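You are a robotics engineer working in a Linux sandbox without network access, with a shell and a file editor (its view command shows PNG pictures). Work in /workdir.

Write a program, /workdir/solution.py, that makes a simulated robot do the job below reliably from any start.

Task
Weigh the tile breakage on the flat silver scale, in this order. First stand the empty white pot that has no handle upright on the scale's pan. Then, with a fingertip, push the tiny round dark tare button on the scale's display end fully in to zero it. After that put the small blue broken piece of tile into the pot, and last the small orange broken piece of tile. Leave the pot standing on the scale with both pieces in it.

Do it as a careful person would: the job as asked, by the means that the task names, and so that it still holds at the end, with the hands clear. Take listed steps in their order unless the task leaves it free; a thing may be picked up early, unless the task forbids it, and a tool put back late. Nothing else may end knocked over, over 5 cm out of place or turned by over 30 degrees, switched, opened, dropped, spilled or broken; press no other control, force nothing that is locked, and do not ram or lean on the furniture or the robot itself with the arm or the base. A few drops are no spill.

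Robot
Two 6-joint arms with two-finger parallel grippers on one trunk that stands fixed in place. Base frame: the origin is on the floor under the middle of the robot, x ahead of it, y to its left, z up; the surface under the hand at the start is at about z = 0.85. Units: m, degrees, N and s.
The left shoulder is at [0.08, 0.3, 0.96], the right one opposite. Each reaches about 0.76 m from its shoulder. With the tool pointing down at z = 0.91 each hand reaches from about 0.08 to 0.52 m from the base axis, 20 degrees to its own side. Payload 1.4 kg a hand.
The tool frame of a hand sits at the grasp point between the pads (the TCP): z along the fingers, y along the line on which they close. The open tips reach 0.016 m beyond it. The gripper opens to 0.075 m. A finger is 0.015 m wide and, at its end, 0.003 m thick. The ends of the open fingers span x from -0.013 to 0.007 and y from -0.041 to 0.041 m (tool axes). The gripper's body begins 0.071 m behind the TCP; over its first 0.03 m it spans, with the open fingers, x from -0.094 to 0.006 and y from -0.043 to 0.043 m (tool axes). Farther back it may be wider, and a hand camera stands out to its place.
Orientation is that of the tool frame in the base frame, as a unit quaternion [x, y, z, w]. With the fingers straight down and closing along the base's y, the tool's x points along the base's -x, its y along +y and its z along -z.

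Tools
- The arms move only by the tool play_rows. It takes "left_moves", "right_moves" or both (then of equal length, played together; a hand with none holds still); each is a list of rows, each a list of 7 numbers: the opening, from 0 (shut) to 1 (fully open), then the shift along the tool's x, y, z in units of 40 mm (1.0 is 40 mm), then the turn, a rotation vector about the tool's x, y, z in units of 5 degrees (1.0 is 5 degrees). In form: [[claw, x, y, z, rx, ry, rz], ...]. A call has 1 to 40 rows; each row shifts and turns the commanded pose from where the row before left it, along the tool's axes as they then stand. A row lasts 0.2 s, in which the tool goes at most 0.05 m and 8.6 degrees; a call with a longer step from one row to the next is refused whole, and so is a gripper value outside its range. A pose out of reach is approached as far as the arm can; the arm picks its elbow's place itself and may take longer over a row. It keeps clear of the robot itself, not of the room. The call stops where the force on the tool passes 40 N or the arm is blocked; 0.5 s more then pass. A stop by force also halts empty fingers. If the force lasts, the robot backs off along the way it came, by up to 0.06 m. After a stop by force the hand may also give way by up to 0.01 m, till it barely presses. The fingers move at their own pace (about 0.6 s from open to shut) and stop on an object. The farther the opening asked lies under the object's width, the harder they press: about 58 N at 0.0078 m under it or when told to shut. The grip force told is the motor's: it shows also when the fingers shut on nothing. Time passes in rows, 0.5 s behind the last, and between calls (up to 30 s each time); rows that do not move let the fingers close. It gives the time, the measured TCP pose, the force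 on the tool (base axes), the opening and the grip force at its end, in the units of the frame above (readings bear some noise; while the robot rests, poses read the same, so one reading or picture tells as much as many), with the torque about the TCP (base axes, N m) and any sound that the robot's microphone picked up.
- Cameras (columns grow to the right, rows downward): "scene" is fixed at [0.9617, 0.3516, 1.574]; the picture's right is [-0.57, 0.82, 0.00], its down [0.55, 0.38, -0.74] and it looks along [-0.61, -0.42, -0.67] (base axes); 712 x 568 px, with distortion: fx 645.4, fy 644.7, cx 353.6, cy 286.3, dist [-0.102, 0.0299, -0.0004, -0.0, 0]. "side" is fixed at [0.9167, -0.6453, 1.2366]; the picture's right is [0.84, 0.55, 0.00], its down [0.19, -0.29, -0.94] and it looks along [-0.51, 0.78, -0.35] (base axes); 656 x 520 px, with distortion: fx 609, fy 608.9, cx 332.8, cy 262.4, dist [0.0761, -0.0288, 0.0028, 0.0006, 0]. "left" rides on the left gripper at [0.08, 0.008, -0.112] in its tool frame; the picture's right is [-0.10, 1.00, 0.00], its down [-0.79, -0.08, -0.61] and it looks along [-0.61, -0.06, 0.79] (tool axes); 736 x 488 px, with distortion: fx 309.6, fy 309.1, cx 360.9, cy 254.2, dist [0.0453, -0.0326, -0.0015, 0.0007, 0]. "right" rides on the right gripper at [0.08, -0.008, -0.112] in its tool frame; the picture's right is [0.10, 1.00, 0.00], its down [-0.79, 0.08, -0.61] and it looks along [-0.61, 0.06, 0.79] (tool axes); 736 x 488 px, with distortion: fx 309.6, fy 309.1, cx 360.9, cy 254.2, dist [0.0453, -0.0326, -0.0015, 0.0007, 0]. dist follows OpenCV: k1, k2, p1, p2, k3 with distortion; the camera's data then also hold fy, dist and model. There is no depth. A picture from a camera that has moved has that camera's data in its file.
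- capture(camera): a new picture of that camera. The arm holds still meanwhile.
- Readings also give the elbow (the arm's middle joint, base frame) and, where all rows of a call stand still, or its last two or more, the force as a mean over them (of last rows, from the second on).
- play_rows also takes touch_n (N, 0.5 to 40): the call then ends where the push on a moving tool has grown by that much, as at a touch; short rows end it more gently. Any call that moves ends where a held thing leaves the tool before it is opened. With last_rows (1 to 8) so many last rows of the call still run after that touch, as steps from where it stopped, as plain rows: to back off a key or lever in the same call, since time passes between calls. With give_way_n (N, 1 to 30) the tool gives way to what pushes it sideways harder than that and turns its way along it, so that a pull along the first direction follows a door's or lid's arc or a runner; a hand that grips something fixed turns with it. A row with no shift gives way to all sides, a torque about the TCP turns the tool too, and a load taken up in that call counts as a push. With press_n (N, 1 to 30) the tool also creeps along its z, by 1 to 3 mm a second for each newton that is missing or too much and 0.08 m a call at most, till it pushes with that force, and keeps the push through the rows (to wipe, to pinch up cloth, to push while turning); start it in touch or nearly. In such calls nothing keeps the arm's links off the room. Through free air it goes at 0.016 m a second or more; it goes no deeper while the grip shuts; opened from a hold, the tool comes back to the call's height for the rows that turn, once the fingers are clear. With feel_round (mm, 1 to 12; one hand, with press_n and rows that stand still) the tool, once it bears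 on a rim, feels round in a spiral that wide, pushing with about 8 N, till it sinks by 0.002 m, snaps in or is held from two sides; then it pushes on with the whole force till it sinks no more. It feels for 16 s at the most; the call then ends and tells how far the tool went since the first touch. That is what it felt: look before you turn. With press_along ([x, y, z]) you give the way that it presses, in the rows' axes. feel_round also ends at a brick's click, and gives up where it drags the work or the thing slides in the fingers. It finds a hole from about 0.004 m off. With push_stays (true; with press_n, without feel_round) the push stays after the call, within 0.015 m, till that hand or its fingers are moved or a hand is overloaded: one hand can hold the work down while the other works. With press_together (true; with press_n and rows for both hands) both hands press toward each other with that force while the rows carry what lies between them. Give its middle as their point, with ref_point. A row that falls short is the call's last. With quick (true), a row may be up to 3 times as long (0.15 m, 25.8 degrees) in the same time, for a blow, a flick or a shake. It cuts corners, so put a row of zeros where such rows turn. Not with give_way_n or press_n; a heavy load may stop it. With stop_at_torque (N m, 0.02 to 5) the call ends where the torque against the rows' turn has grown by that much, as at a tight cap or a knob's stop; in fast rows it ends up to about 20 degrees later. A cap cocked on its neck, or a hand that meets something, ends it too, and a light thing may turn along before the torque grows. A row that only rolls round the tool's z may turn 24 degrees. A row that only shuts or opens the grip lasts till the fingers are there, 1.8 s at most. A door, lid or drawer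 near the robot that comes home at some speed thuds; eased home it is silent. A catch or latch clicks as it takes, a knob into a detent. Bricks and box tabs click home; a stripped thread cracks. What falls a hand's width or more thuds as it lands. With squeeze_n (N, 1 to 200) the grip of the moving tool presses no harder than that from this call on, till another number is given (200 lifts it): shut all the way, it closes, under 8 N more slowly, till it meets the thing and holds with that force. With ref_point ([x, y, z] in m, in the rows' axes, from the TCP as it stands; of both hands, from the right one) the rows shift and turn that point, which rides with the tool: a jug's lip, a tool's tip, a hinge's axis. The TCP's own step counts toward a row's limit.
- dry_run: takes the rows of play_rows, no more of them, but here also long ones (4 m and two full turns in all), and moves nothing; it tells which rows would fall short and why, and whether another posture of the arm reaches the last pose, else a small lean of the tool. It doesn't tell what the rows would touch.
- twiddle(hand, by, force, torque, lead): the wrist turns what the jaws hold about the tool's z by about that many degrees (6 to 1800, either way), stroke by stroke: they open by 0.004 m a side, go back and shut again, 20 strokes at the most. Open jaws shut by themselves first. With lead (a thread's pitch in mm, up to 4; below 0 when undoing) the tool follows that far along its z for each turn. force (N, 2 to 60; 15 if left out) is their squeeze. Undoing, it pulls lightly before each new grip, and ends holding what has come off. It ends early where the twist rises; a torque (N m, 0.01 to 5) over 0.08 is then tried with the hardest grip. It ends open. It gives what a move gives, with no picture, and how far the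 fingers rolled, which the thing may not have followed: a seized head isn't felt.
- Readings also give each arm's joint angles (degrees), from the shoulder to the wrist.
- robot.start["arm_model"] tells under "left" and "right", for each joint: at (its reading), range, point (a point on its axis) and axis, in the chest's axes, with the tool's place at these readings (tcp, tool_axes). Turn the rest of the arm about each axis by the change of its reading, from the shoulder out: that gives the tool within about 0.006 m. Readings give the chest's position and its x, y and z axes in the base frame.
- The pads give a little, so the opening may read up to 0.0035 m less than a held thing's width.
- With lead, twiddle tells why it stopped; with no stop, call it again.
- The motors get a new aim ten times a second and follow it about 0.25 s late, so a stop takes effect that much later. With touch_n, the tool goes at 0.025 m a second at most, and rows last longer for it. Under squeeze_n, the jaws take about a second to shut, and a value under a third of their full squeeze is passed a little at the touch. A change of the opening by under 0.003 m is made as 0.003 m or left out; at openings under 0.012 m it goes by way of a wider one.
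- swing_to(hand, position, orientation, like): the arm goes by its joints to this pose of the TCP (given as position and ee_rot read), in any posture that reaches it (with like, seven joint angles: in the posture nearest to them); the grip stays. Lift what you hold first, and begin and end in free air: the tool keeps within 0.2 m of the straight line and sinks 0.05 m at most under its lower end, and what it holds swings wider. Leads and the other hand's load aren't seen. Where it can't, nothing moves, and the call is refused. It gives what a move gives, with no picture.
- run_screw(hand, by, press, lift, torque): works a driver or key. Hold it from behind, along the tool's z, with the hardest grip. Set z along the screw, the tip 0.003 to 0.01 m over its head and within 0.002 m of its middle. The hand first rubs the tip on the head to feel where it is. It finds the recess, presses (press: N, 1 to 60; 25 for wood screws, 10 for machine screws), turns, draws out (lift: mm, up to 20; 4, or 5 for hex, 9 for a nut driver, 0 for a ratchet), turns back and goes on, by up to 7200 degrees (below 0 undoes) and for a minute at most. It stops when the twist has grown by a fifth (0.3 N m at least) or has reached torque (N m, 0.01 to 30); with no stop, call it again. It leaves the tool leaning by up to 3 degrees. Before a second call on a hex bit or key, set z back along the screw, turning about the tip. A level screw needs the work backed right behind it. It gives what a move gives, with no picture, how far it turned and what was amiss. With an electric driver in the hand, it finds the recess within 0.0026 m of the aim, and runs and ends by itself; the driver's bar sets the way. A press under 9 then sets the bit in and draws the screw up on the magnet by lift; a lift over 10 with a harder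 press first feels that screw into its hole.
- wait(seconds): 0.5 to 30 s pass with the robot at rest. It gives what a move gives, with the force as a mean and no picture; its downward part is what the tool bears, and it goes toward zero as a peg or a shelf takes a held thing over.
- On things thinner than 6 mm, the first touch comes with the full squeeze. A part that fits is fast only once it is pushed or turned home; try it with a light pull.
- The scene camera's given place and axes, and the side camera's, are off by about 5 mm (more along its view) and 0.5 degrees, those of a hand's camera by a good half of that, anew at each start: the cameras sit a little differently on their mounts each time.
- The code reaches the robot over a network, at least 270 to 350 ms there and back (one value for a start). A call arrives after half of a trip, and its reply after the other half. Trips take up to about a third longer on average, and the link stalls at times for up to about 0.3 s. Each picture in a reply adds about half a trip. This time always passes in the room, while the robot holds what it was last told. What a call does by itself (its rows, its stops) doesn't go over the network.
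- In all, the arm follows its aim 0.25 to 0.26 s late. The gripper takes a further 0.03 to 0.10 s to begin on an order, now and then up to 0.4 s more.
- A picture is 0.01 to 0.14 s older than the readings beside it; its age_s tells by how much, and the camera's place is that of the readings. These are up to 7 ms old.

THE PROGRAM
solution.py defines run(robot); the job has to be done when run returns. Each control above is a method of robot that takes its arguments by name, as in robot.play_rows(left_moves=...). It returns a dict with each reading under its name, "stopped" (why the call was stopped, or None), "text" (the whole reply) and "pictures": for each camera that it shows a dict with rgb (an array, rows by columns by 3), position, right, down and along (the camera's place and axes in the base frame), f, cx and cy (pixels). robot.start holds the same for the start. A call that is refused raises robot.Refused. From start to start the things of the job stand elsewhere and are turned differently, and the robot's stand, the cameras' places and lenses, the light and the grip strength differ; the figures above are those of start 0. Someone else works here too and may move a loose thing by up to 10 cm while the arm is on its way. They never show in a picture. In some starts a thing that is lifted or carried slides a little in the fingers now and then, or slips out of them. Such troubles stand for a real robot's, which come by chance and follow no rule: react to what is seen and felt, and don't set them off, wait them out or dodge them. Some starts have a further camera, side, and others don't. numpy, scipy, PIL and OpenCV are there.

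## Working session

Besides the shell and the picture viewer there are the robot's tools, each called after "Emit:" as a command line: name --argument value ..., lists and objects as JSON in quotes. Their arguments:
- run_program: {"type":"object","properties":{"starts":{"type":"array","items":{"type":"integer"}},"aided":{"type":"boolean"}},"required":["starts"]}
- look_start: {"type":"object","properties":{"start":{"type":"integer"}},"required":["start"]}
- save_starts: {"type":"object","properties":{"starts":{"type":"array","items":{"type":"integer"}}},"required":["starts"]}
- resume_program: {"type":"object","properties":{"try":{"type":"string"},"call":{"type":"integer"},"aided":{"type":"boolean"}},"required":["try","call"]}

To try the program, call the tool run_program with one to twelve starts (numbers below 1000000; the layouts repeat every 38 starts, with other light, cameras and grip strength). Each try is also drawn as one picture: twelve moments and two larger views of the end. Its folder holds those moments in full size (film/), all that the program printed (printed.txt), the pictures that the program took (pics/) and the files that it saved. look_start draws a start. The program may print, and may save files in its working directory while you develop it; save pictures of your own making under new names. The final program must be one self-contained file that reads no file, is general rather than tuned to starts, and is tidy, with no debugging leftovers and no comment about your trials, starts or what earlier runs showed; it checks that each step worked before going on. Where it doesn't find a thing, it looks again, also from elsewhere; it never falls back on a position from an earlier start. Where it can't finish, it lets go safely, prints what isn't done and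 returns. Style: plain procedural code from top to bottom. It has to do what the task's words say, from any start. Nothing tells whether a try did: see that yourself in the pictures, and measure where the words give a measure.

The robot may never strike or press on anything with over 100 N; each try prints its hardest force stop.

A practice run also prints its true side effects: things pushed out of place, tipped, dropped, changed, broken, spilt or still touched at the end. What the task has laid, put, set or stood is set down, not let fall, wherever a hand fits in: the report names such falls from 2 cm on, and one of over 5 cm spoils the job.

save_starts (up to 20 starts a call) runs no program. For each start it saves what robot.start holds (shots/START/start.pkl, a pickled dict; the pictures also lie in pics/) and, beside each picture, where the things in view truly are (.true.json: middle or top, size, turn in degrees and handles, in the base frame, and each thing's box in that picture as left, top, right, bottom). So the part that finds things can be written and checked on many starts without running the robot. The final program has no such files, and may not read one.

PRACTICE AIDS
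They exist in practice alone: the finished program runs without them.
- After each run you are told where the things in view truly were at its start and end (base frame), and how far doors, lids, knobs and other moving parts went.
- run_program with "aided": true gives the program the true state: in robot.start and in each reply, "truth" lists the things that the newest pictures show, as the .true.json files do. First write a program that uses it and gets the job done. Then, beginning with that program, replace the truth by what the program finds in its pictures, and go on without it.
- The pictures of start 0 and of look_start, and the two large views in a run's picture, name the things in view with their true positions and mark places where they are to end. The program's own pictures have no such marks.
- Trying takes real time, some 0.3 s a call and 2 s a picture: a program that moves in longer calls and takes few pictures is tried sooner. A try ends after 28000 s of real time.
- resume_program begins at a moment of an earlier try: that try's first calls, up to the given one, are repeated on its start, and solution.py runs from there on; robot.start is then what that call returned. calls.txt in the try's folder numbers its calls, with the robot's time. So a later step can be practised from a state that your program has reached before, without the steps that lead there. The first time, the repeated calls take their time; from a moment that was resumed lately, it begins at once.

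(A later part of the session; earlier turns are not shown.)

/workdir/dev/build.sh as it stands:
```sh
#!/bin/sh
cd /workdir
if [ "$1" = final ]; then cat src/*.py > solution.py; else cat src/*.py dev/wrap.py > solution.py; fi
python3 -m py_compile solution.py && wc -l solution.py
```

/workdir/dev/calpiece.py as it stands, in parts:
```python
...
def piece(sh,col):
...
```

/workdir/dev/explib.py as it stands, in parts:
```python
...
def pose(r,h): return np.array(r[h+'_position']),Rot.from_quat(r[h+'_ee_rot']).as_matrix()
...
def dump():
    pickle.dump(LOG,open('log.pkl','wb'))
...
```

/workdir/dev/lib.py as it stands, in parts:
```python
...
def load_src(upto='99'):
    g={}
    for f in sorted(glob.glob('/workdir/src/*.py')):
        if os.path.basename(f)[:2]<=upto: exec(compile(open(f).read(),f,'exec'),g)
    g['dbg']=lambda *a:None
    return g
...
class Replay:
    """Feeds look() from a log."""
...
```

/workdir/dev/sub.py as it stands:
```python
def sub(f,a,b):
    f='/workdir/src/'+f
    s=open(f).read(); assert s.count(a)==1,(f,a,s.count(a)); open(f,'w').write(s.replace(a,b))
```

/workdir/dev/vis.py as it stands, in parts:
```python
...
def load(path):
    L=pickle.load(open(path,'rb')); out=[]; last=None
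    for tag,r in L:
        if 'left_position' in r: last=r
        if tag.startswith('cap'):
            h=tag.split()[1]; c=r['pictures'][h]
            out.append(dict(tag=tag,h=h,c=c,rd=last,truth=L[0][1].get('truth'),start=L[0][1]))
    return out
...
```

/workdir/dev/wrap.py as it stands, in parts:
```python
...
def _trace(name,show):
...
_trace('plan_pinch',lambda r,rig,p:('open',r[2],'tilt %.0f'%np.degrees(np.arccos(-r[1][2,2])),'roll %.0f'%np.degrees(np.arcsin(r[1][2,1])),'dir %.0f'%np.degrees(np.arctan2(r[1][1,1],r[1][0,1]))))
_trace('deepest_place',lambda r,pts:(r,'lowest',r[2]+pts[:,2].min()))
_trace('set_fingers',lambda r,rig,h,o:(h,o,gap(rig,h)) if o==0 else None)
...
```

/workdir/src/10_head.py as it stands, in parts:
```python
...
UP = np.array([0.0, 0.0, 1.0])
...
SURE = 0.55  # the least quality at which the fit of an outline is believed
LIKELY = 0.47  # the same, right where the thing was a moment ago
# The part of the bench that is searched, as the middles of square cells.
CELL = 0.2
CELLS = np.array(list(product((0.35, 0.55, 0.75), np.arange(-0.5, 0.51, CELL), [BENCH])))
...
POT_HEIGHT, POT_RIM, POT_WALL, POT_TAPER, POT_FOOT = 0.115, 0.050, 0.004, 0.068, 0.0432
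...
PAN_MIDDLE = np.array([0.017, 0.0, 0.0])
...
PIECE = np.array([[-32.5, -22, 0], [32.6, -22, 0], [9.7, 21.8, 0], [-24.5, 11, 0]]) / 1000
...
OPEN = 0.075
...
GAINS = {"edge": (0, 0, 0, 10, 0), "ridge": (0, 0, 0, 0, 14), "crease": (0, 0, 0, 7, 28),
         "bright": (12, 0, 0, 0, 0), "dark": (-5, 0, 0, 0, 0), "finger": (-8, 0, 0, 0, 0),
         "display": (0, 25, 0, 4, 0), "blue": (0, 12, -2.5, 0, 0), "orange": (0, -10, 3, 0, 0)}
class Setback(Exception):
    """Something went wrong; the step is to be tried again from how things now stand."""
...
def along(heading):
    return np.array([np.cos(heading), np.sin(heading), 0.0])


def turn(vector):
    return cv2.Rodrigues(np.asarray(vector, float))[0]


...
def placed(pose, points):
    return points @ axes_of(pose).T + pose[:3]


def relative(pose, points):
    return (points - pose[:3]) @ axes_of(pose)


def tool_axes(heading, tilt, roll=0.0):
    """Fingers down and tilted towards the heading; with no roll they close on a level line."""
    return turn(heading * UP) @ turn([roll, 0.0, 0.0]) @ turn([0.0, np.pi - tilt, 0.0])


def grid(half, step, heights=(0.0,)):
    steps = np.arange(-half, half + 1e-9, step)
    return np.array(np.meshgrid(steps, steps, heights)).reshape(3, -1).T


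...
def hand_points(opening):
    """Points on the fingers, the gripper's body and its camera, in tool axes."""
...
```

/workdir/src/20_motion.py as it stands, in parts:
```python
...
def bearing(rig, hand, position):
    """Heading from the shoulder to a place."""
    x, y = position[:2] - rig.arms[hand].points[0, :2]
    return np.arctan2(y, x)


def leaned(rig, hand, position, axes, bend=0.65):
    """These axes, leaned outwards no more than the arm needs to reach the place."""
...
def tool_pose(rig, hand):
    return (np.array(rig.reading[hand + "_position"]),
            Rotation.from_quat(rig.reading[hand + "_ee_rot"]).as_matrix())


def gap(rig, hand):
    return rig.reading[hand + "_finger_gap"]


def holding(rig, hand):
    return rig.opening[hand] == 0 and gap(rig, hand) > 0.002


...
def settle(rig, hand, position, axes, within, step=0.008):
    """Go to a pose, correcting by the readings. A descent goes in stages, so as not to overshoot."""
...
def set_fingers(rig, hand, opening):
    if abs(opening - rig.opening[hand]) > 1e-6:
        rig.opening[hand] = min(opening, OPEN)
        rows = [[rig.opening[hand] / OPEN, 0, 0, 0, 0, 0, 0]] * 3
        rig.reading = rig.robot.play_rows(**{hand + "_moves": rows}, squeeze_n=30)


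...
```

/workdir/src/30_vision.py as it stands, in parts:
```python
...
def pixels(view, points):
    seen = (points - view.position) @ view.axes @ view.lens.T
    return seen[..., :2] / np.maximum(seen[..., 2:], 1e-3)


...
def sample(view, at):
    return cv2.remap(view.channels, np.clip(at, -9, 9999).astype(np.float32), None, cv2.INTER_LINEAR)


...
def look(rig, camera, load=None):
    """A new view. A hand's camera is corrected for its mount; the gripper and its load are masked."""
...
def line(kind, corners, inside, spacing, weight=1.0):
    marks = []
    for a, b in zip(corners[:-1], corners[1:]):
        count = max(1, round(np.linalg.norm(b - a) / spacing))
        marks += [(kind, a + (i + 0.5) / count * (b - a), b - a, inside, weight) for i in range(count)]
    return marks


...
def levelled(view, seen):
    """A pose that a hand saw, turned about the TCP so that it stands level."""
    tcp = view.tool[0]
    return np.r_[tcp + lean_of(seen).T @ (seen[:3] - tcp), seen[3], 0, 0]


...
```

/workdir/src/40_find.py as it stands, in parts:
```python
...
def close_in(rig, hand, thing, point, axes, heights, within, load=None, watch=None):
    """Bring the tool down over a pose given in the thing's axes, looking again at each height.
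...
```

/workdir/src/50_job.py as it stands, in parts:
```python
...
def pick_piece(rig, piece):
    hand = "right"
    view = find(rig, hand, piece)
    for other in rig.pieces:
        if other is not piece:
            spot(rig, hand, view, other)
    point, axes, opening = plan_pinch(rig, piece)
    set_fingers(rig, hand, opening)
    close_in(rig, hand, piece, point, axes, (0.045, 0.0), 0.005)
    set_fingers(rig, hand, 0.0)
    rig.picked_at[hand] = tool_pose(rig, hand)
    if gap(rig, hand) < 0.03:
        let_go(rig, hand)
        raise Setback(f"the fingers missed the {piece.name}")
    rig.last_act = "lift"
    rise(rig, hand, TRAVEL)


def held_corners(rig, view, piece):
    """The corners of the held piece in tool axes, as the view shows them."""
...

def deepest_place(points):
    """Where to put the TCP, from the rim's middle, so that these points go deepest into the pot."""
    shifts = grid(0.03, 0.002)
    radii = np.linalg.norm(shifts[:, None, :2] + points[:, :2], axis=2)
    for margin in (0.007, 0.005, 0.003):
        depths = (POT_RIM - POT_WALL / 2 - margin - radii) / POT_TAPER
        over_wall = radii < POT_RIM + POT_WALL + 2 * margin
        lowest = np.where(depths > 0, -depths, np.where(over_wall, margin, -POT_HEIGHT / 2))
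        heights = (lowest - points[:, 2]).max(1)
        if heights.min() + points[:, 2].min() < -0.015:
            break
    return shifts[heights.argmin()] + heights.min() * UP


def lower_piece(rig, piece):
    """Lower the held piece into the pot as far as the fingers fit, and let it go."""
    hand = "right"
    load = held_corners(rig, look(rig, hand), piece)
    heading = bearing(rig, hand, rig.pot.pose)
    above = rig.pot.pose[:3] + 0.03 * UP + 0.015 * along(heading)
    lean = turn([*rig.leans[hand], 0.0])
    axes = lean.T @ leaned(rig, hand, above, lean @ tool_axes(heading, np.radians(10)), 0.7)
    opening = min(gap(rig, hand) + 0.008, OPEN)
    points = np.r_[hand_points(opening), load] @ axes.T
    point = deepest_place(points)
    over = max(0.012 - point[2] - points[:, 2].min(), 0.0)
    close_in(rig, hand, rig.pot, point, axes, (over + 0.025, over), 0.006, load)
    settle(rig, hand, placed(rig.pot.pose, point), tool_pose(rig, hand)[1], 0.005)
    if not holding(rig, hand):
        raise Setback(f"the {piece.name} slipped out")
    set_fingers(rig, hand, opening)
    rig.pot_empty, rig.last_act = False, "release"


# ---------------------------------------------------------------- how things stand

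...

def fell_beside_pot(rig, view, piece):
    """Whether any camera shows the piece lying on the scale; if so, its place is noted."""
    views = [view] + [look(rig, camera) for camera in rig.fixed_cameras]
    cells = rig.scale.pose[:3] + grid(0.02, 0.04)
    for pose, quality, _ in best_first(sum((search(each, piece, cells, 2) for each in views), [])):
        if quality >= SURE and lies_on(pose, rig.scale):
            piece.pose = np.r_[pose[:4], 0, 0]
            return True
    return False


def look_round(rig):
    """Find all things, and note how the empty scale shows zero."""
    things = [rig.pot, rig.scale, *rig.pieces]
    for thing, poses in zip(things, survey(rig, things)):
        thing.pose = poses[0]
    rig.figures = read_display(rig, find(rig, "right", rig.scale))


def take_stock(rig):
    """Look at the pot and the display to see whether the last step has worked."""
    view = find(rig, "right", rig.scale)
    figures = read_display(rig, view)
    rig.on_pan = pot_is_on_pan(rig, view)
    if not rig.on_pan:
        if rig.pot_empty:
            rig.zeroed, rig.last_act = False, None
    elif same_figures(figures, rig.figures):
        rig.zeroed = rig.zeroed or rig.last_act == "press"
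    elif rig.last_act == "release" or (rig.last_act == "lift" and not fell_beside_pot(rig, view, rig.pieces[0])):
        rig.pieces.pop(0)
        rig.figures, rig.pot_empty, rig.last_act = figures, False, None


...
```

View /workdir/runs/016_start194/film.png

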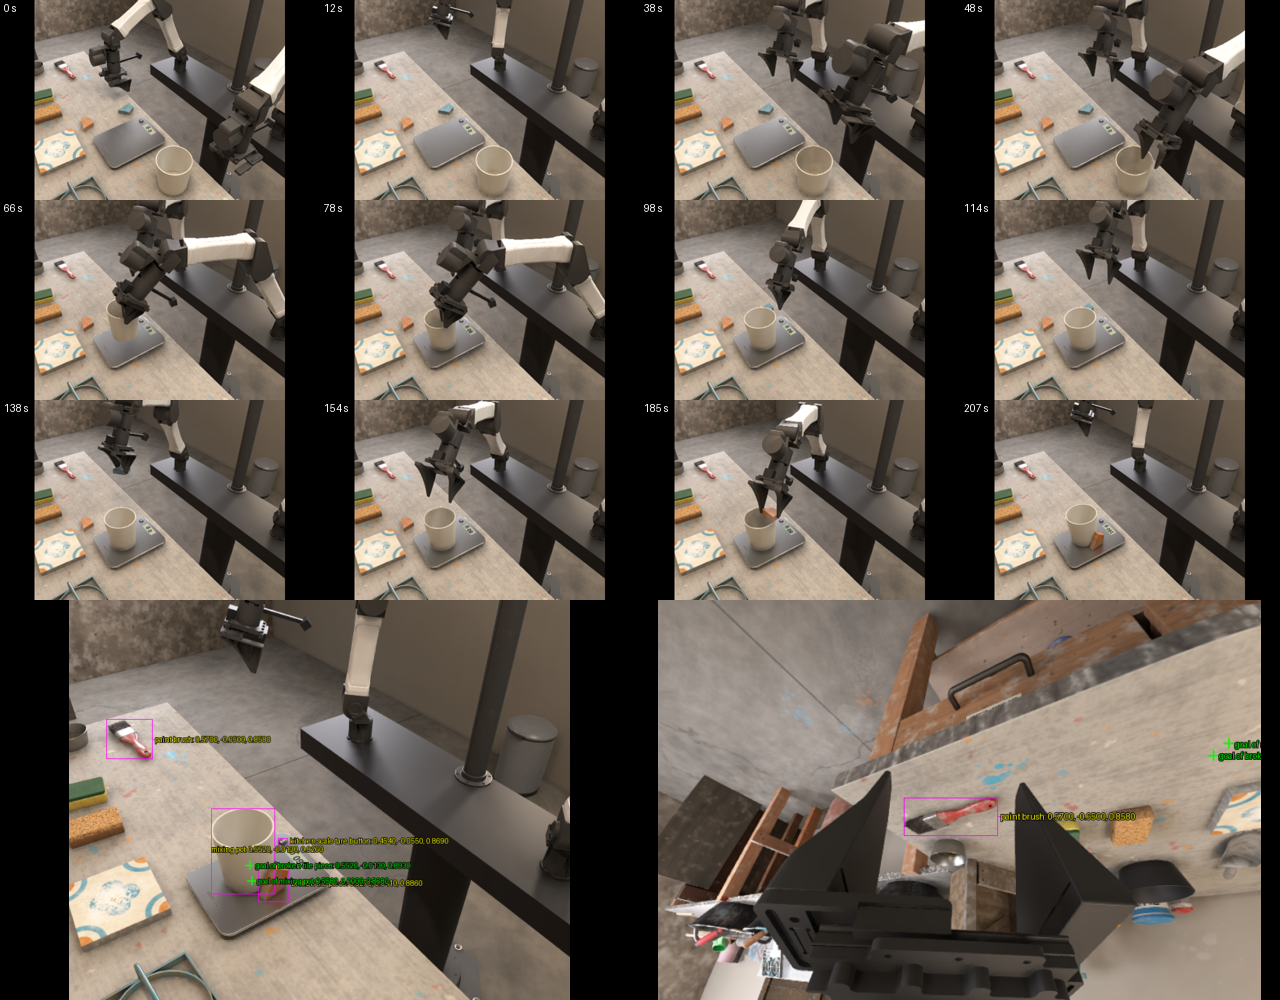

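```bash
cd /workdir; cat > dev/prog.py <<'E'
"""moves that made little way"""
import pickle,sys,glob,numpy as np
from scipy.spatial.transform import Rotation as R
out=[]
for d in sum([sorted(glob.glob('/workdir/runs/'+a+'*')) for a in sys.argv[1:]],[]):
    try: L=pickle.load(open(d+'/log.pkl','rb'))
    except Exception: continue
    last=L[0][2]
    for i,(n,k,r) in enumerate(L):
        if n=='play_rows':
            h='left' if 'left_moves' in k else 'right'
            rows=np.array(k[h+'_moves']); A=R.from_quat(last[h+'_ee_rot']).as_matrix(); s=np.zeros(3)
            for w in rows: s+=A@w[1:4]*0.04; A=A@R.from_rotvec(np.radians(w[4:]*5)).as_matrix()
            got=np.array(r[h+'_position'])-last[h+'_position']
            ln=np.linalg.norm(s)
            if ln>0.009: out.append((round(float(got@s/ln**2),2),round(ln*1000),d.split('/')[-1],i,h,np.round(s*1000).astype(int).tolist(),round(last[h+'_finger_gap'],3)))
        if 't' in r: last=r
out.sort(); print(len(out))
for o in out[:32]: print(*o)
E
python3 dev/prog.py 016 015 013; grep -h "deepest_place" runs/01[0-6]_*/notes.txt | awk '{print $3,$4,$5,$7}' | tr -d '[],' | awk '{ if ($1*$1+$2*$2>0.00009 || $4>-0.025) print }'; grep -h "set_fingers right 0.0 0.05" runs/01[0-6]_*/notes.txt -l
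```

```text
1754
-0.29 9 013_start32 108 right [1, -2, -9] 0.065
-0.01 16 016_start196 99 right [0, -3, -16] 0.065
0.02 23 016_start194 110 right [-4, -4, -23] 0.057
0.03 10 013_start27 33 left [0, 0, 10] 0.004
0.03 23 016_start194 111 right [-5, -4, -22] 0.057
0.04 16 013_start32 38 left [0, 0, 16] 0.075
0.06 23 016_start194 112 right [-5, -5, -22] 0.057
0.13 13 013_start33 52 left [6, -1, -12] 0.005
0.16 16 015_start8 115 right [0, 0, 16] 0.075
0.16 18 016_start193 42 left [-1, 1, 18] 0.025
0.25 40 013_start35 57 right [-2, -1, 40] 0.0
0.25 40 015_start131 55 right [-1, -1, 40] 0.0
0.26 33 015_start131 39 left [1, -1, 33] 0.026
0.26 40 015_start93 53 right [-1, -1, 40] 0.0
0.27 40 015_start55 56 right [-1, -1, 40] 0.0
0.28 10 016_start191 39 left [0, 0, -10] 0.04
0.28 22 013_start32 52 right [2, 1, 21] 0.0
0.29 40 013_start27 57 right [-2, -1, 40] 0.0
0.31 40 013_start14 53 right [-2, -1, 40] 0.0
0.31 40 013_start32 60 right [-1, -1, 40] 0.0
0.31 40 015_start28 63 right [-1, -1, 40] 0.0
0.32 27 016_start197 41 left [3, -2, 27] 0.024
0.32 40 013_start25 51 right [-1, -1, 40] 0.0
0.32 40 013_start36 57 right [-1, 0, 40] 0.0
0.33 23 016_start190 38 left [-1, 0, 23] 0.025
0.33 40 015_start18 55 right [-1, -1, 40] 0.0
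0.34 21 015_start8 85 right [0, 0, 21] 0.051
0.36 40 016_start190 53 right [-1, -1, 40] 0.0
0.36 40 016_start196 54 right [-1, 0, 40] 0.0
0.37 13 013_start27 36 left [2, -2, -13] 0.004
0.37 31 013_start26 35 left [2, -1, 31] 0.025
0.37 40 016_start194 57 right [-1, -1, 40] 0.0
-0.016 -0.01 0.0078 -0.0188
-0.012 -0.006 0.0062 -0.0256
-0.006 -0.002 0.0019 -0.0233
-0.014 -0.008 0.0034 -0.0273
-0.01 -0.006 0.0005 -0.0236
-0.016 -0.006 0.006 -0.0252
-0.006 0.0 0.0007 -0.0232
-0.014 -0.008 0.0049 -0.0235
-0.016 -0.01 0.0084 -0.0219
-0.014 -0.008 0.0049 -0.025
-0.012 -0.008 0.0049 -0.0208
-0.014 -0.008 0.0053 -0.0254
-0.014 -0.008 0.0053 -0.023
-0.014 -0.008 0.0049 -0.0202
-0.014 -0.006 0.0049 -0.0187
-0.014 -0.008 0.0057 -0.0215
-0.014 -0.008 0.003 -0.0223
-0.014 -0.01 0.0078 -0.0197
-0.014 -0.008 0.006 -0.0253
-0.006 -0.002 0.0007 -0.0243
-0.012 -0.006 0.0043 -0.0221
-0.004 0.0 0.0019 -0.0193
-0.012 -0.006 0.0061 -0.0261
-0.014 -0.008 0.0038 -0.0249
-0.016 -0.01 0.0067 -0.0254
-0.012 -0.006 0.0044 -0.0264
-0.004 -0.002 0.0019 -0.0193
-0.01 -0.006 0.0005 -0.0282
-0.012 -0.006 0.0066 -0.0264
-0.008 0.0 0.0043 -0.023
-0.012 -0.008 0.0026 -0.0249
-0.012 -0.006 -0.0008 -0.0259
-0.018 -0.01 0.0081 -0.0208
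-0.026 0.03 -0.0101 -0.034
-0.012 -0.008 0.0048 -0.0274
-0.018 -0.006 0.0072 -0.0192
-0.01 -0.006 0.001 -0.0205
-0.014 -0.01 0.007 -0.0209
runs/016_start194/notes.txt
```

```bash
cd /workdir; python3 - <<'E'
import sys; sys.path.insert(0,'dev')
from sub import sub
s=open('src/50_job.py').read()
a=s.index('def deepest_place'); b=s.index('# ---------------------------------------------------------------- how things stand')
s=s[:a]+'''def deepest_place(load, fingers):
    """Where to put the TCP, from the rim's middle, so that the load hangs deepest in the pot's mouth."""
    points = np.r_[load, fingers]
    shifts = grid(0.008, 0.002) - [*cv2.minEnclosingCircle(load[:, :2].astype(np.float32))[0], 0]
    radii = np.linalg.norm(shifts[:, None, :2] + points[:, :2], axis=2)
    for margin in (0.007, 0.005, 0.003):
        depths = (POT_RIM - POT_WALL / 2 - margin - radii) / POT_TAPER
        over_wall = radii < POT_RIM + POT_WALL + 2 * margin
        lowest = np.where(depths > 0, -depths, np.where(over_wall, margin, -POT_HEIGHT / 2))
        heights = (lowest - points[:, 2]).max(1)
        if heights.min() + points[:, 2].min() < -0.015:
            break
    return shifts[heights.argmin()] + heights.min() * UP


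def lower_piece(rig, piece):
    """Lower the held piece into the pot as far as the fingers fit, and let it go."""
    hand = "right"
    load = held_corners(rig, look(rig, hand), piece)
    heading = bearing(rig, hand, rig.pot.pose)
    above = rig.pot.pose[:3] + 0.03 * UP + 0.015 * along(heading)
    lean = turn([*rig.leans[hand], 0.0])
    axes = lean.T @ leaned(rig, hand, above, lean @ tool_axes(heading, np.radians(10)), 0.7)
    opening = min(gap(rig, hand) + 0.008, OPEN)
    hanging, fingers = load @ axes.T, hand_points(opening) @ axes.T
    point = deepest_place(hanging, fingers)
    over = max(0.012 - point[2] - np.r_[hanging, fingers][:, 2].min(), 0.0)
    close_in(rig, hand, rig.pot, point, axes, (over + 0.025, over), 0.006, load)
    position = placed(rig.pot.pose, point)
    settle(rig, hand, position, tool_pose(rig, hand)[1], 0.005)
    if not holding(rig, hand):
        raise Setback(f"the {piece.name} slipped out")
    if np.linalg.norm(tool_pose(rig, hand)[0] - position) > 0.012:
        raise Setback(f"the {piece.name} does not go down into the pot")
    set_fingers(rig, hand, opening)
    rig.pot_empty, rig.last_act = False, "release"


'''+s[b:]
a=s.index('def fell_beside_pot'); b=s.index('def look_round')
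s=s[:a]+'''def fell_beside_pot(rig, view, piece):
    """Whether any camera shows the piece's colour on the pan; if so, its place is noted."""
    places, rim = PAN_MIDDLE + grid(0.075, 0.003), relative(rig.scale.seen, rig.pot.seen[:3])
    views = [(view, rig.scale.seen)] + [(look(rig, camera), rig.scale.pose) for camera in rig.fixed_cameras]
    for view, scale in views:
        rays = relative(scale, view.position) - places
        through_mouth = np.linalg.norm(places + rays * rim[2] / rays[:, 2:] - rim, axis=1) < POT_RIM + 0.01
        colours = sample(view, pixels(view, placed(scale, places[None])))[0]
        tint = (colours - np.median(colours, 0))[:, :3] @ GAINS[piece.name.split()[0]][:3]
        tinted = places[(tint > 1) & (colours[:, 3] > 0.99) & ~through_mouth]
        if len(tinted) > 30:
            piece.pose = np.r_[placed(rig.scale.pose, np.median(tinted, 0) + piece.height * UP), 0, 0, 0]
            return True
    return False


'''+s[b:]
open('src/50_job.py','w').write(s)
sub('50_job.py','''    elif rig.last_act == "release" or (rig.last_act == "lift" and not fell_beside_pot(rig, view, rig.pieces[0])):
''','''    elif rig.last_act == "carry" and not fell_beside_pot(rig, view, rig.pieces[0]):
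''')
sub('50_job.py','''    rig.pot_empty, rig.last_act = False, "release"
''','''    rig.pot_empty = False
''')
sub('50_job.py','rig.last_act = "lift"','rig.last_act = "carry"')
E
cat > dev/tint.py <<'E'
import sys; sys.path.insert(0,'/workdir/dev')
from lib import *
G=load_src(); globals().update(G)
def count(view,scale,rim,col):
    places=PAN_MIDDLE+grid(0.075,0.003)
    rays = relative(scale, view.position) - places
    through = np.linalg.norm(places + rays * rim[2] / rays[:, 2:] - rim, axis=1) < POT_RIM + 0.01
    c = sample(view, pixels(view, placed(scale, places[None])))[0]
    tint=(c-np.median(c,0))[:,:3]@GAINS[col][:3]
    t=np.sort(tint[(c[:,3]>0.99)&~through])
    return t[-31]
for d in sum([sorted(glob.glob('/workdir/runs/'+a+'*')) for a in sys.argv[1:]],[]):
    run=d.split('/')[-1]; F=pickle.load(open(d+'/fits.pkl','rb')); rp=Replay(G,run)
    sc={k:p for k,who,nm,g,p,q,pos,ax in F if who=='spot' and nm=='scale'}
    pt={k:p for k,who,nm,g,p,q,pos,ax in F if who=='spot' and nm=='pot' and k in sc and q>0.6}
    out={}; fixed=[]; lv=None
    for i,cam,v in rp.views():
        if cam in('scene','side'): fixed.append((cam,v,i))
        if i in sc and lv is None: lv=levelled(v,sc[i])
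        if i in pt:
            for col in('blue','orange'): out.setdefault('hand.'+col[0],[]).append(count(v,sc[i],relative(sc[i],pt[i][:3]),col))
    for cam,v,i in fixed:
        for col in('blue','orange'): out.setdefault(cam+'.'+col[0],[]).append(count(v,lv,PAN_MIDDLE+(POT_HEIGHT*UP if i>20 else UP*0.001+[1,0,0]),col))
    print(run,' '.join('%s %.2f'%(k,max(v)) for k,v in out.items()))
E
python3 dev/tint.py 016 015 013
```

```text
016_start190 hand.b 0.39 hand.o 0.45 scene.b 0.28 scene.o 1.37 side.b 0.35 side.o 0.18
016_start191 hand.b 0.30 hand.o 0.49 scene.b 0.18 scene.o 0.15 side.b 0.36 side.o 0.50
016_start192 hand.b 0.32 hand.o 0.58 scene.b 0.18 scene.o 0.19 side.b 1.08 side.o 0.21
016_start193 hand.b 0.32 hand.o 1.36 scene.b 0.35 scene.o 0.22 side.b 0.16 side.o 0.63
016_start194 hand.b 0.24 hand.o 3.30 scene.b 0.14 scene.o 0.21 side.b 0.12 side.o 0.16
016_start195 hand.b 0.28 hand.o 0.57 scene.b 0.18 scene.o 0.18 side.b 0.46 side.o 1.12
016_start196 hand.b 0.32 hand.o 0.83 scene.b 0.14 scene.o 0.61 side.b 0.16 side.o 0.14
016_start197 hand.b 0.46 hand.o 0.34 scene.b 0.71 scene.o 0.21 side.b 0.05 side.o 0.47
016_start198 hand.b 0.34 hand.o 0.61 scene.b 0.23 scene.o 0.26 side.b 0.08 side.o 0.14
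016_start60 hand.b 0.25 hand.o 0.66 scene.b 0.31 scene.o 0.86 side.b 1.19 side.o 0.62
015_start131 hand.b 0.61 hand.o 1.25 scene.b 0.15 scene.o 0.16 side.b 0.54 side.o 0.27
015_start18 hand.b 1.77 hand.o 1.14 scene.b 0.14 scene.o 0.29 side.b 0.83 side.o 0.27
015_start22 hand.b 0.43 hand.o 1.53 scene.b 0.10 scene.o 0.44 side.b 0.47 side.o 0.16
015_start28 hand.b 0.41 hand.o 0.65 scene.b 0.13 scene.o 0.17 side.b 0.62 side.o 0.41
015_start37 hand.b 0.30 hand.o 0.35 scene.b 0.25 scene.o 0.30 side.b 0.59 side.o 0.40
015_start55 hand.b 0.29 hand.o 0.46 scene.b 0.16 scene.o 0.18 side.b 0.12 side.o 0.41
015_start8 hand.b 0.29 hand.o 0.39 scene.b 0.17 scene.o 0.53 side.b 0.21 side.o 0.10
015_start93 hand.b 0.34 hand.o 0.42 scene.b 0.21 scene.o 0.13 side.b 0.14 side.o 0.15
013_start14 hand.b 0.28 hand.o 0.97 scene.b 0.28 scene.o 0.20 side.b 0.61 side.o 0.44
013_start25 hand.b 0.34 hand.o 0.45 scene.b 0.18 scene.o 0.14 side.b 1.27 side.o 0.87
013_start26 hand.b 0.38 hand.o 0.76 scene.b 0.19 scene.o 0.19 side.b 1.32 side.o 0.87
013_start27 hand.b 0.33 hand.o 0.58 scene.b 0.18 scene.o 0.63 side.b 0.24 side.o 0.26
013_start29 hand.b 0.35 hand.o 0.75 scene.b 0.32 scene.o 1.55 side.b 1.33 side.o 0.43
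013_start30 hand.b 0.25 hand.o 0.60 scene.b 0.27 scene.o 0.19 side.b 0.08 side.o 0.16
013_start32 hand.b 0.34 hand.o 0.82 scene.b 0.24 scene.o 1.05 side.b 0.41 side.o 0.42
013_start33 hand.b 0.52 hand.o 1.48 scene.b 0.13 scene.o 0.16 side.b 0.52 side.o 1.08
013_start35 hand.b 1.74 hand.o 1.22 scene.b 0.23 scene.o 0.22 side.b 1.39 side.o 0.80
013_start36 hand.b 0.44 hand.o 0.39 scene.b 0.68 scene.o 0.30 side.b 0.41 side.o 0.24
```

```bash
cd /workdir; cat > dev/tint2.py <<'E'
import sys; sys.path.insert(0,'/workdir/dev')
from lib import *
G=load_src(); globals().update(G)
D=[];P=[]
def neg(view,scale,rim):
    places=PAN_MIDDLE+grid(0.075,0.003)
    rays = relative(scale, view.position) - places
    through = np.linalg.norm(places + rays * rim[2] / rays[:, 2:] - rim, axis=1) < POT_RIM + 0.01
    c = sample(view, pixels(view, placed(scale, places[None])))[0]
    return c[(c[:,3]>0.99)&~through,:3],np.median(c,0)[:3]
for d in sum([sorted(glob.glob('/workdir/runs/'+a+'*')) for a in sys.argv[1:]],[]):
    run=d.split('/')[-1]; F=pickle.load(open(d+'/fits.pkl','rb')); rp=Replay(G,run)
    sc={k:p for k,who,nm,g,p,q,pos,ax in F if who=='spot' and nm=='scale'}
    pt={k:p for k,who,nm,g,p,q,pos,ax in F if who=='spot' and nm=='pot' and k in sc and q>0.6}
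    fixed=[]; lv=None
    tr=[np.array(t['centre']) for t in rp.start['truth'] if t['name'].startswith('broken')]
    for i,cam,v in rp.views():
        if cam in('scene','side') and i<12: fixed.append((cam,v,i))
        if i in sc and lv is None: lv=levelled(v,sc[i]); v0=v; s0=sc[i]
        if i in pt and not(run=='016_start194' and i>110): D.append((run,cam,i,*neg(v,sc[i],relative(sc[i],pt[i][:3]))))
    for cam,v,i in fixed: D.append((run,cam,i,*neg(v,lv,UP*0.001+[1,0,0])))
    for cam,v,s in [(c,v,lv) for c,v,i in fixed]+[('right',v0,s0)]:
        med=neg(v,s,UP*0.001+[1,0,0])[1]
        for col,t in zip(('blue','orange'),tr):
            pts=placed(s,relative(lv,t+grid(0.008,0.002)))
            c=sample(v,pixels(v,pts[None]))[0]
            if c[:,3].min()>0.99: P.append((run,cam,col,np.median(c[:,:3],0),med))
pickle.dump((D,P),open('/workdir/dev/tint.pkl','wb'))
E
python3 dev/tint2.py 016 015 013; python3 - <<'E'
import pickle,numpy as np,cv2
D,P=pickle.load(open('/workdir/dev/tint.pkl','rb'))
im=np.full((600,1200,3),255,np.uint8)
def put(d,col,r):
    for x,y,off in ((d[...,2],d[...,1]*2,0),(d[...,2],d[...,0],600)):
        for a,b in zip(np.atleast_1d(x),np.atleast_1d(y)): cv2.circle(im,(int(off+300+a*180),int(300-b*180)),r,col,-1)
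for run,cam,i,c,m in D: put((c-m)[::3],(150,150,150),0)
for run,cam,col,c,m in P: put(c-m,(255,0,0) if col=='blue' else (0,100,255),2 if cam!='right' else 3)
for o in (300,900): cv2.line(im,(o,0),(o,600),(0,0,0))
cv2.line(im,(0,300),(1200,300),(0,0,0))
cv2.imwrite('/workdir/dev/m2.png',im)
E
```

```text
(no output)
```

View /workdir/dev/m2.png

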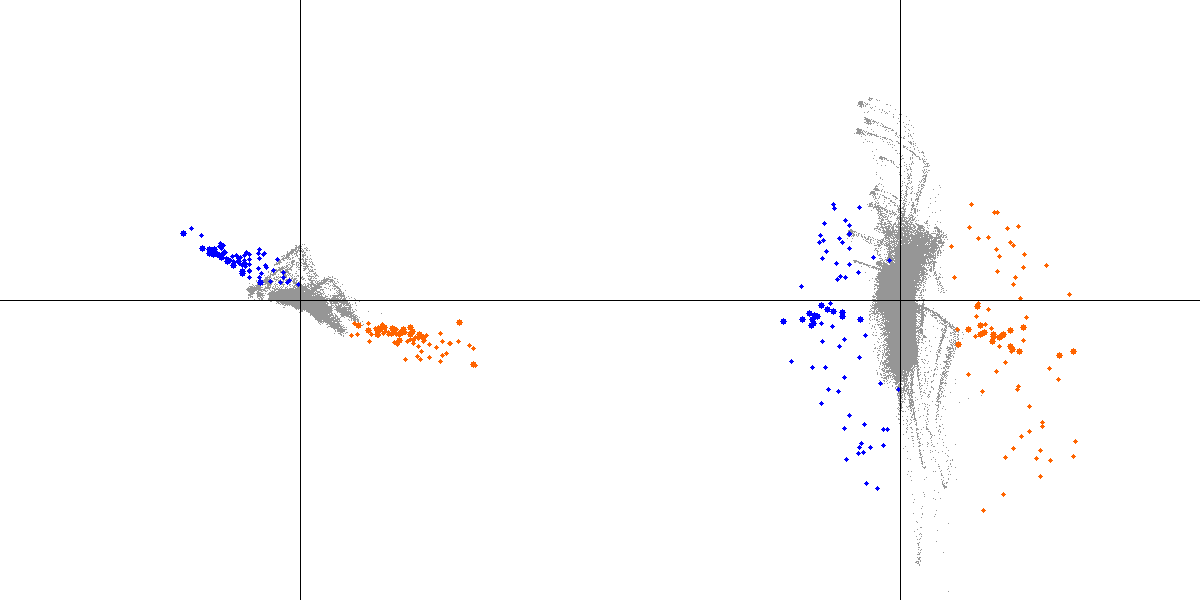

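```bash
cd /workdir; python3 - <<'E'
import pickle,numpy as np,cv2
D,P=pickle.load(open('/workdir/dev/tint.pkl','rb'))
first={}
for run,cam,i,c,m in D: first.setdefault((run,cam),c)
for lim in (9,3.8,3.65,3.5):
  for col,g in (('blue',(0,12,-2.5)),('blue',(0,6,-4)),('orange',(0,-10,3)),('orange',(0,-3,4))):
    n=[]
    for run,cam,i,c,m in D:
        c=c[c[:,0]<lim]
        if len(c)>60: n.append(np.sort((c-np.median(c,0))@g)[-31])
    p=[]
    for run,cam,k,c,m in P:
        f=first[run,cam]; f=f[f[:,0]<lim]
        if k==col and len(f)>60: p.append((c-np.median(f,0))@g)
    print(lim,col,g,'neg',len(n),np.round(np.sort(n)[-4:],2),'pos',np.round(np.percentile(p,[0,5,10,25,50]),2))
E
```

```text
9 blue (0, 12, -2.5) neg 168 [1.73 1.73 1.74 1.77] pos [0.53 0.87 1.14 1.65 2.17]
9 blue (0, 6, -4) neg 168 [1.1  1.18 1.21 1.32] pos [0.29 0.74 0.96 1.52 1.97]
9 orange (0, -10, 3) neg 168 [1.48 1.51 1.53 1.55] pos [1.57 1.93 2.11 2.44 2.93]
9 orange (0, -3, 4) neg 168 [1.16 1.2  1.35 1.47] pos [1.42 1.77 1.91 2.33 2.78]
3.8 blue (0, 12, -2.5) neg 163 [0.55 0.55 0.55 0.57] pos [0.53 0.99 1.39 1.89 2.22]
3.8 blue (0, 6, -4) neg 163 [0.63 0.68 0.69 0.69] pos [0.29 0.94 1.35 1.71 2.07]
3.8 orange (0, -10, 3) neg 163 [1.02 1.04 1.17 1.36] pos [1.57 1.88 2.04 2.42 2.8 ]
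3.8 orange (0, -3, 4) neg 163 [0.88 0.9  0.94 1.04] pos [1.42 1.62 1.87 2.27 2.73]
3.65 blue (0, 12, -2.5) neg 161 [0.52 0.52 0.54 0.56] pos [0.7  0.95 1.41 1.87 2.22]
3.65 blue (0, 6, -4) neg 161 [0.7  0.73 0.75 0.77] pos [0.57 0.92 1.38 1.7  2.07]
3.65 orange (0, -10, 3) neg 161 [0.7  0.72 0.81 0.82] pos [1.44 1.89 2.04 2.42 2.8 ]
3.65 orange (0, -3, 4) neg 161 [0.77 0.87 0.87 0.88] pos [1.21 1.61 1.87 2.24 2.71]
3.5 blue (0, 12, -2.5) neg 159 [0.53 0.54 0.54 0.54] pos [0.73 0.92 1.45 1.88 2.21]
3.5 blue (0, 6, -4) neg 159 [0.67 0.69 0.69 0.71] pos [0.56 0.93 1.4  1.76 2.08]
3.5 orange (0, -10, 3) neg 159 [0.46 0.59 0.6  0.62] pos [1.4  1.74 1.94 2.34 2.75]
3.5 orange (0, -3, 4) neg 159 [0.5  0.76 0.83 0.88] pos [1.15 1.59 1.75 2.2  2.53]
```

```bash
cd /workdir; python3 - <<'E'
import sys; sys.path.insert(0,'dev')
from sub import sub
s=open('src/50_job.py').read()
a=s.index('def fell_beside_pot'); b=s.index('def look_round')
s=s[:a]+'''def fell_beside_pot(rig, view, piece):
    """Whether any camera shows the piece's colour on the pan; if so, its place is noted."""
    places, rim = PAN_MIDDLE + grid(0.075, 0.003), relative(rig.scale.seen, rig.pot.seen[:3])
    fixed = [(look(rig, camera), rig.scale.pose) for camera in rig.fixed_cameras]
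    for view, scale in [(view, rig.scale.seen)] + fixed:
        rays = relative(scale, view.position) - places
        past_mouth = np.linalg.norm(places + rays * rim[2] / rays[:, 2:] - rim, axis=1) > POT_RIM + 0.01
        colours = sample(view, pixels(view, placed(scale, places[None])))[0]
        usable = past_mouth & (colours[:, 3] > 0.99) & (colours[:, 0] < GLARE)
        tint = colours[:, :3] @ GAINS[piece.name.split()[0]][:3]
        if usable.any():
            tinted = places[usable & (tint > np.median(tint[usable]) + 1)]
            if len(tinted) > 30:
                piece.pose = np.r_[placed(rig.scale.pose, np.median(tinted, 0) + piece.height * UP), 0, 0, 0]
                return True
    return False


'''+s[b:]
open('src/50_job.py','w').write(s)
sub('10_head.py','''LIKELY = 0.47  # the same, right where the thing was a moment ago
''','''LIKELY = 0.47  # the same, right where the thing was a moment ago
GLARE = 3.55  # a view's brightness from which its colours are not to be trusted
''')
s=open('dev/wrap.py').read()
s=s.replace("_trace('deepest_place',lambda r,pts:(r,'lowest',r[2]+pts[:,2].min()))","_trace('deepest_place',lambda r,a,b:(r,'lowest',r[2]+a[:,2].min(),r[2]+b[:,2].min()))")
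open('dev/wrap.py','w').write(s)
E
cat > dev/force_wide.py <<'E'

_pg=piece_grips
def piece_grips(c):
    return [g for g in _pg(c) if g[2]>0.05]
E
dev/build.sh; python3 - <<'E'
import sys; sys.path.insert(0,'/workdir/dev')
from lib import *
G=load_src(); globals().update(G)
for g in piece_grips(PIECE): print(np.round(g[0]*1000,1),np.degrees(g[1]),g[2])
run='016_start194'
F=pickle.load(open(f'/workdir/runs/{run}/fits.pkl','rb')); rp=Replay(G,run)
sc={k:p for k,who,nm,g,p,q,pos,ax in F if who=='spot' and nm=='scale'}
pt={k:p for k,who,nm,g,p,q,pos,ax in F if who=='spot' and nm=='pot' and k in sc and q>0.6}
for i,cam,v in rp.views():
    if i in pt:
        rig=SimpleNamespace(scale=SimpleNamespace(seen=sc[i],pose=levelled(v,sc[i])),pot=SimpleNamespace(seen=pt[i]),fixed_cameras=[])
        p=SimpleNamespace(name='orange piece',height=0.018,pose=None)
        print(i,fell_beside_pot(rig,v,p),p.pose)
E
cat dev/force_wide.py >> solution.py
```

```text
1088 solution.py
[ 6.4 -0.1  0. ] -90.0 0.04379999999932718
[-7.4 -7.8  0. ] 27.601965641608086 0.05769081825656862
[  2.5 -12.1   0. ] 166.37300514010846 0.06326744187847146
45 False None
61 False None
89 False None
118 True [0.53800714 0.05516235 0.87960388 0.         0.         0.        ]
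```

Emit:
run_program --starts '[194,37,7,11]' --aided true

```text
start 194: the program ran to its end; ended at 212 s after 127 calls; force stops 0; side effects: none; picture: runs/017_start194/film.png
truly, at the start (base frame, m): mixing pot middle [0.516, 0.225, 0.908], turned 84.0 degrees; kitchen scale pan top [0.558, 0.0, 0.868], turned -90.0 degrees; kitchen scale tare button middle [0.454, -0.055, 0.869], slid to -0.0 (shut 0.0, open 0.002); broken tile piece middle [0.463, -0.155, 0.859], turned 10.0 degrees; broken tile piece middle [0.631, -0.169, 0.859], turned 74.0 degrees; kitchen scale middle [0.54, 0.0, 0.859], turned -90.0 degrees; sanding block middle [0.75, -0.32, 0.865], turned -5.0 degrees; sample drawer middle [0.638, -0.49, 0.698], slid to 0.0 (shut 0.0, open 0.36); sponge middle [0.74, -0.45, 0.866]; paint brush middle [0.57, -0.65, 0.858], turned -85.0 degrees; cloth drawer middle [0.638, -0.02, 0.698], slid to 0.0 (shut 0.0, open 0.36); flower tile middle [0.77, -0.1, 0.859], turned -92.0 degrees; tool drawer middle [0.638, 0.525, 0.698], slid to 0.0 (shut 0.0, open 0.36)
truly, at the end (base frame, m): mixing pot middle [0.563, 0.004, 0.926], turned 58.0 degrees; kitchen scale pan top [0.558, 0.0, 0.868], turned -90.0 degrees; kitchen scale tare button middle [0.454, -0.055, 0.869], slid to -0.0 (shut 0.0, open 0.002); broken tile piece middle [0.563, 0.002, 0.899], turned 82.0 degrees; paint brush middle [0.57, -0.65, 0.858], turned -85.0 degrees
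truly, parts that move: kitchen scale tare button slides from 0 (shut) to 2 (open) mm: -0 at the start, -0 to 2 on the way, -0 at the end; sample drawer slides from 0 (shut) to 360 (open) mm: 0 at the start, 0 to 0 on the way, 0 at the end; cloth drawer slides from 0 (shut) to 360 (open) mm: 0 at the start, 0 to 0 on the way, 0 at the end; tool drawer slides from 0 (shut) to 360 (open) mm: 0 at the start, 0 to 0 on the way, 0 at the end

start 37: the program ran to its end; ended at 200 s after 113 calls; force stops 0; side effects: none; picture: runs/017_start37/film.png
truly, at the start (base frame, m): mixing pot middle [0.527, 0.152, 0.908], turned 23.0 degrees; kitchen scale pan top [0.508, -0.05, 0.868], turned -90.0 degrees; kitchen scale tare button middle [0.404, -0.105, 0.869], slid to -0.0 (shut 0.0, open 0.002); broken tile piece middle [0.377, -0.234, 0.859], turned 120.0 degrees; broken tile piece middle [0.528, -0.297, 0.859], turned -28.0 degrees; kitchen scale middle [0.49, -0.05, 0.859], turned -90.0 degrees; tool drawer middle [0.588, 0.475, 0.698], slid to 0.0 (shut 0.0, open 0.36); hand mould middle [0.74, 0.32, 0.867], turned -90.0 degrees; ring stencil middle [0.73, 0.1, 0.883], turned -86.0 degrees; sanding block middle [0.7, -0.37, 0.865], turned -5.0 degrees; cloth drawer middle [0.588, -0.07, 0.698], slid to 0.0 (shut 0.0, open 0.36); unpressed blue-faced cake middle [0.72, 0.55, 0.863], turned -87.0 degrees; sample drawer middle [0.588, -0.54, 0.698], slid to 0.0 (shut 0.0, open 0.36); sponge middle [0.69, -0.5, 0.866]; flower tile middle [0.72, -0.15, 0.859], turned -92.0 degrees
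truly, at the end (base frame, m): mixing pot middle [0.514, -0.051, 0.926], turned -5.0 degrees; kitchen scale tare button middle [0.404, -0.105, 0.869], slid to -0.0 (shut 0.0, open 0.002); broken tile piece middle [0.501, -0.049, 0.881], turned 90.0 degrees; broken tile piece middle [0.534, -0.046, 0.89], turned -92.0 degrees; paint brush middle [0.52, -0.7, 0.858], turned -85.0 degrees
truly, parts that move: kitchen scale tare button slides from 0 (shut) to 2 (open) mm: -0 at the start, -0 to 2 on the way, -0 at the end; tool drawer slides from 0 (shut) to 360 (open) mm: 0 at the start, 0 to 0 on the way, 0 at the end; cloth drawer slides from 0 (shut) to 360 (open) mm: 0 at the start, 0 to 0 on the way, 0 at the end; sample drawer slides from 0 (shut) to 360 (open) mm: 0 at the start, 0 to 0 on the way, 0 at the end

start 7: the program ran to its end; ended at 196 s after 117 calls; force stops 0; side effects: none; picture: runs/017_start7/film.png
truly, at the start (base frame, m): mixing pot middle [0.521, 0.167, 0.908], turned 4.0 degrees; kitchen scale pan top [0.558, -0.1, 0.868], turned -90.0 degrees; kitchen scale tare button middle [0.454, -0.155, 0.869], slid to -0.0 (shut 0.0, open 0.002); broken tile piece middle [0.512, -0.234, 0.859], turned 100.0 degrees; broken tile piece middle [0.654, -0.336, 0.859], turned 19.0 degrees; kitchen scale middle [0.54, -0.1, 0.859], turned -90.0 degrees; tool drawer middle [0.638, 0.425, 0.698], slid to 0.0 (shut 0.0, open 0.36); cloth drawer middle [0.638, -0.12, 0.698], slid to 0.0 (shut 0.0, open 0.36); sanding block middle [0.75, -0.42, 0.865], turned -5.0 degrees; flower tile middle [0.77, -0.2, 0.859], turned -92.0 degrees; hand mould middle [0.79, 0.27, 0.867], turned -90.0 degrees; sample drawer middle [0.638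, -0.59, 0.698], slid to 0.0 (shut 0.0, open 0.36); unpressed blue-faced cake middle [0.77, 0.5, 0.863], turned -87.0 degrees; sponge middle [0.74, -0.55, 0.866]
truly, at the end (base frame, m): mixing pot middle [0.567, -0.094, 0.926], turned -26.0 degrees; kitchen scale pan top [0.558, -0.1, 0.868], turned -90.0 degrees; kitchen scale tare button middle [0.454, -0.155, 0.869], slid to -0.0 (shut 0.0, open 0.002); broken tile piece middle [0.553, -0.084, 0.899], turned 86.0 degrees
truly, parts that move: kitchen scale tare button slides from 0 (shut) to 2 (open) mm: -0 at the start, -0 to 2 on the way, -0 at the end; tool drawer slides from 0 (shut) to 360 (open) mm: 0 at the start, 0 to 0 on the way, 0 at the end; cloth drawer slides from 0 (shut) to 360 (open) mm: 0 at the start, 0 to 0 on the way, 0 at the end; sample drawer slides from 0 (shut) to 360 (open) mm: 0 at the start, 0 to 0 on the way, 0 at the end

start 11: the program ran to its end; ended at 189 s after 111 calls; force stops 0; side effects: none; picture: runs/017_start11/film.png
truly, at the start (base frame, m): mixing pot middle [0.537, 0.141, 0.908], turned 13.0 degrees; kitchen scale pan top [0.508, -0.05, 0.868], turned -90.0 degrees; kitchen scale tare button middle [0.404, -0.105, 0.869], slid to -0.0 (shut 0.0, open 0.002); broken tile piece middle [0.398, -0.191, 0.859], turned 113.0 degrees; broken tile piece middle [0.449, -0.273, 0.859], turned 15.0 degrees; kitchen scale middle [0.49, -0.05, 0.859], turned -90.0 degrees; sanding block middle [0.7, -0.37, 0.865], turned -5.0 degrees; tool drawer middle [0.588, 0.475, 0.698], slid to 0.0 (shut 0.0, open 0.36); hand mould middle [0.74, 0.32, 0.867], turned -90.0 degrees; sponge middle [0.69, -0.5, 0.866]; cloth drawer middle [0.588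, -0.07, 0.698], slid to 0.0 (shut 0.0, open 0.36); sample drawer middle [0.588, -0.54, 0.698], slid to 0.0 (shut 0.0, open 0.36); flower tile middle [0.72, -0.15, 0.859], turned -92.0 degrees; ring stencil middle [0.73, 0.1, 0.883], turned -86.0 degrees; unpressed blue-faced cake middle [0.72, 0.55, 0.863], turned -87.0 degrees; paint brush middle [0.52, -0.7, 0.858], turned -85.0 degrees
truly, at the end (base frame, m): mixing pot middle [0.512, -0.048, 0.926], turned -7.0 degrees; kitchen scale tare button middle [0.404, -0.105, 0.869], slid to -0.0 (shut 0.0, open 0.002); paint brush middle [0.52, -0.7, 0.858], turned -85.0 degrees
truly, parts that move: kitchen scale tare button slides from 0 (shut) to 2 (open) mm: -0 at the start, -0 to 2 on the way, -0 at the end; tool drawer slides from 0 (shut) to 360 (open) mm: 0 at the start, 0 to 0 on the way, 0 at the end; cloth drawer slides from 0 (shut) to 360 (open) mm: 0 at the start, 0 to 0 on the way, 0 at the end; sample drawer slides from 0 (shut) to 360 (open) mm: 0 at the start, 0 to 0 on the way, 0 at the end
```

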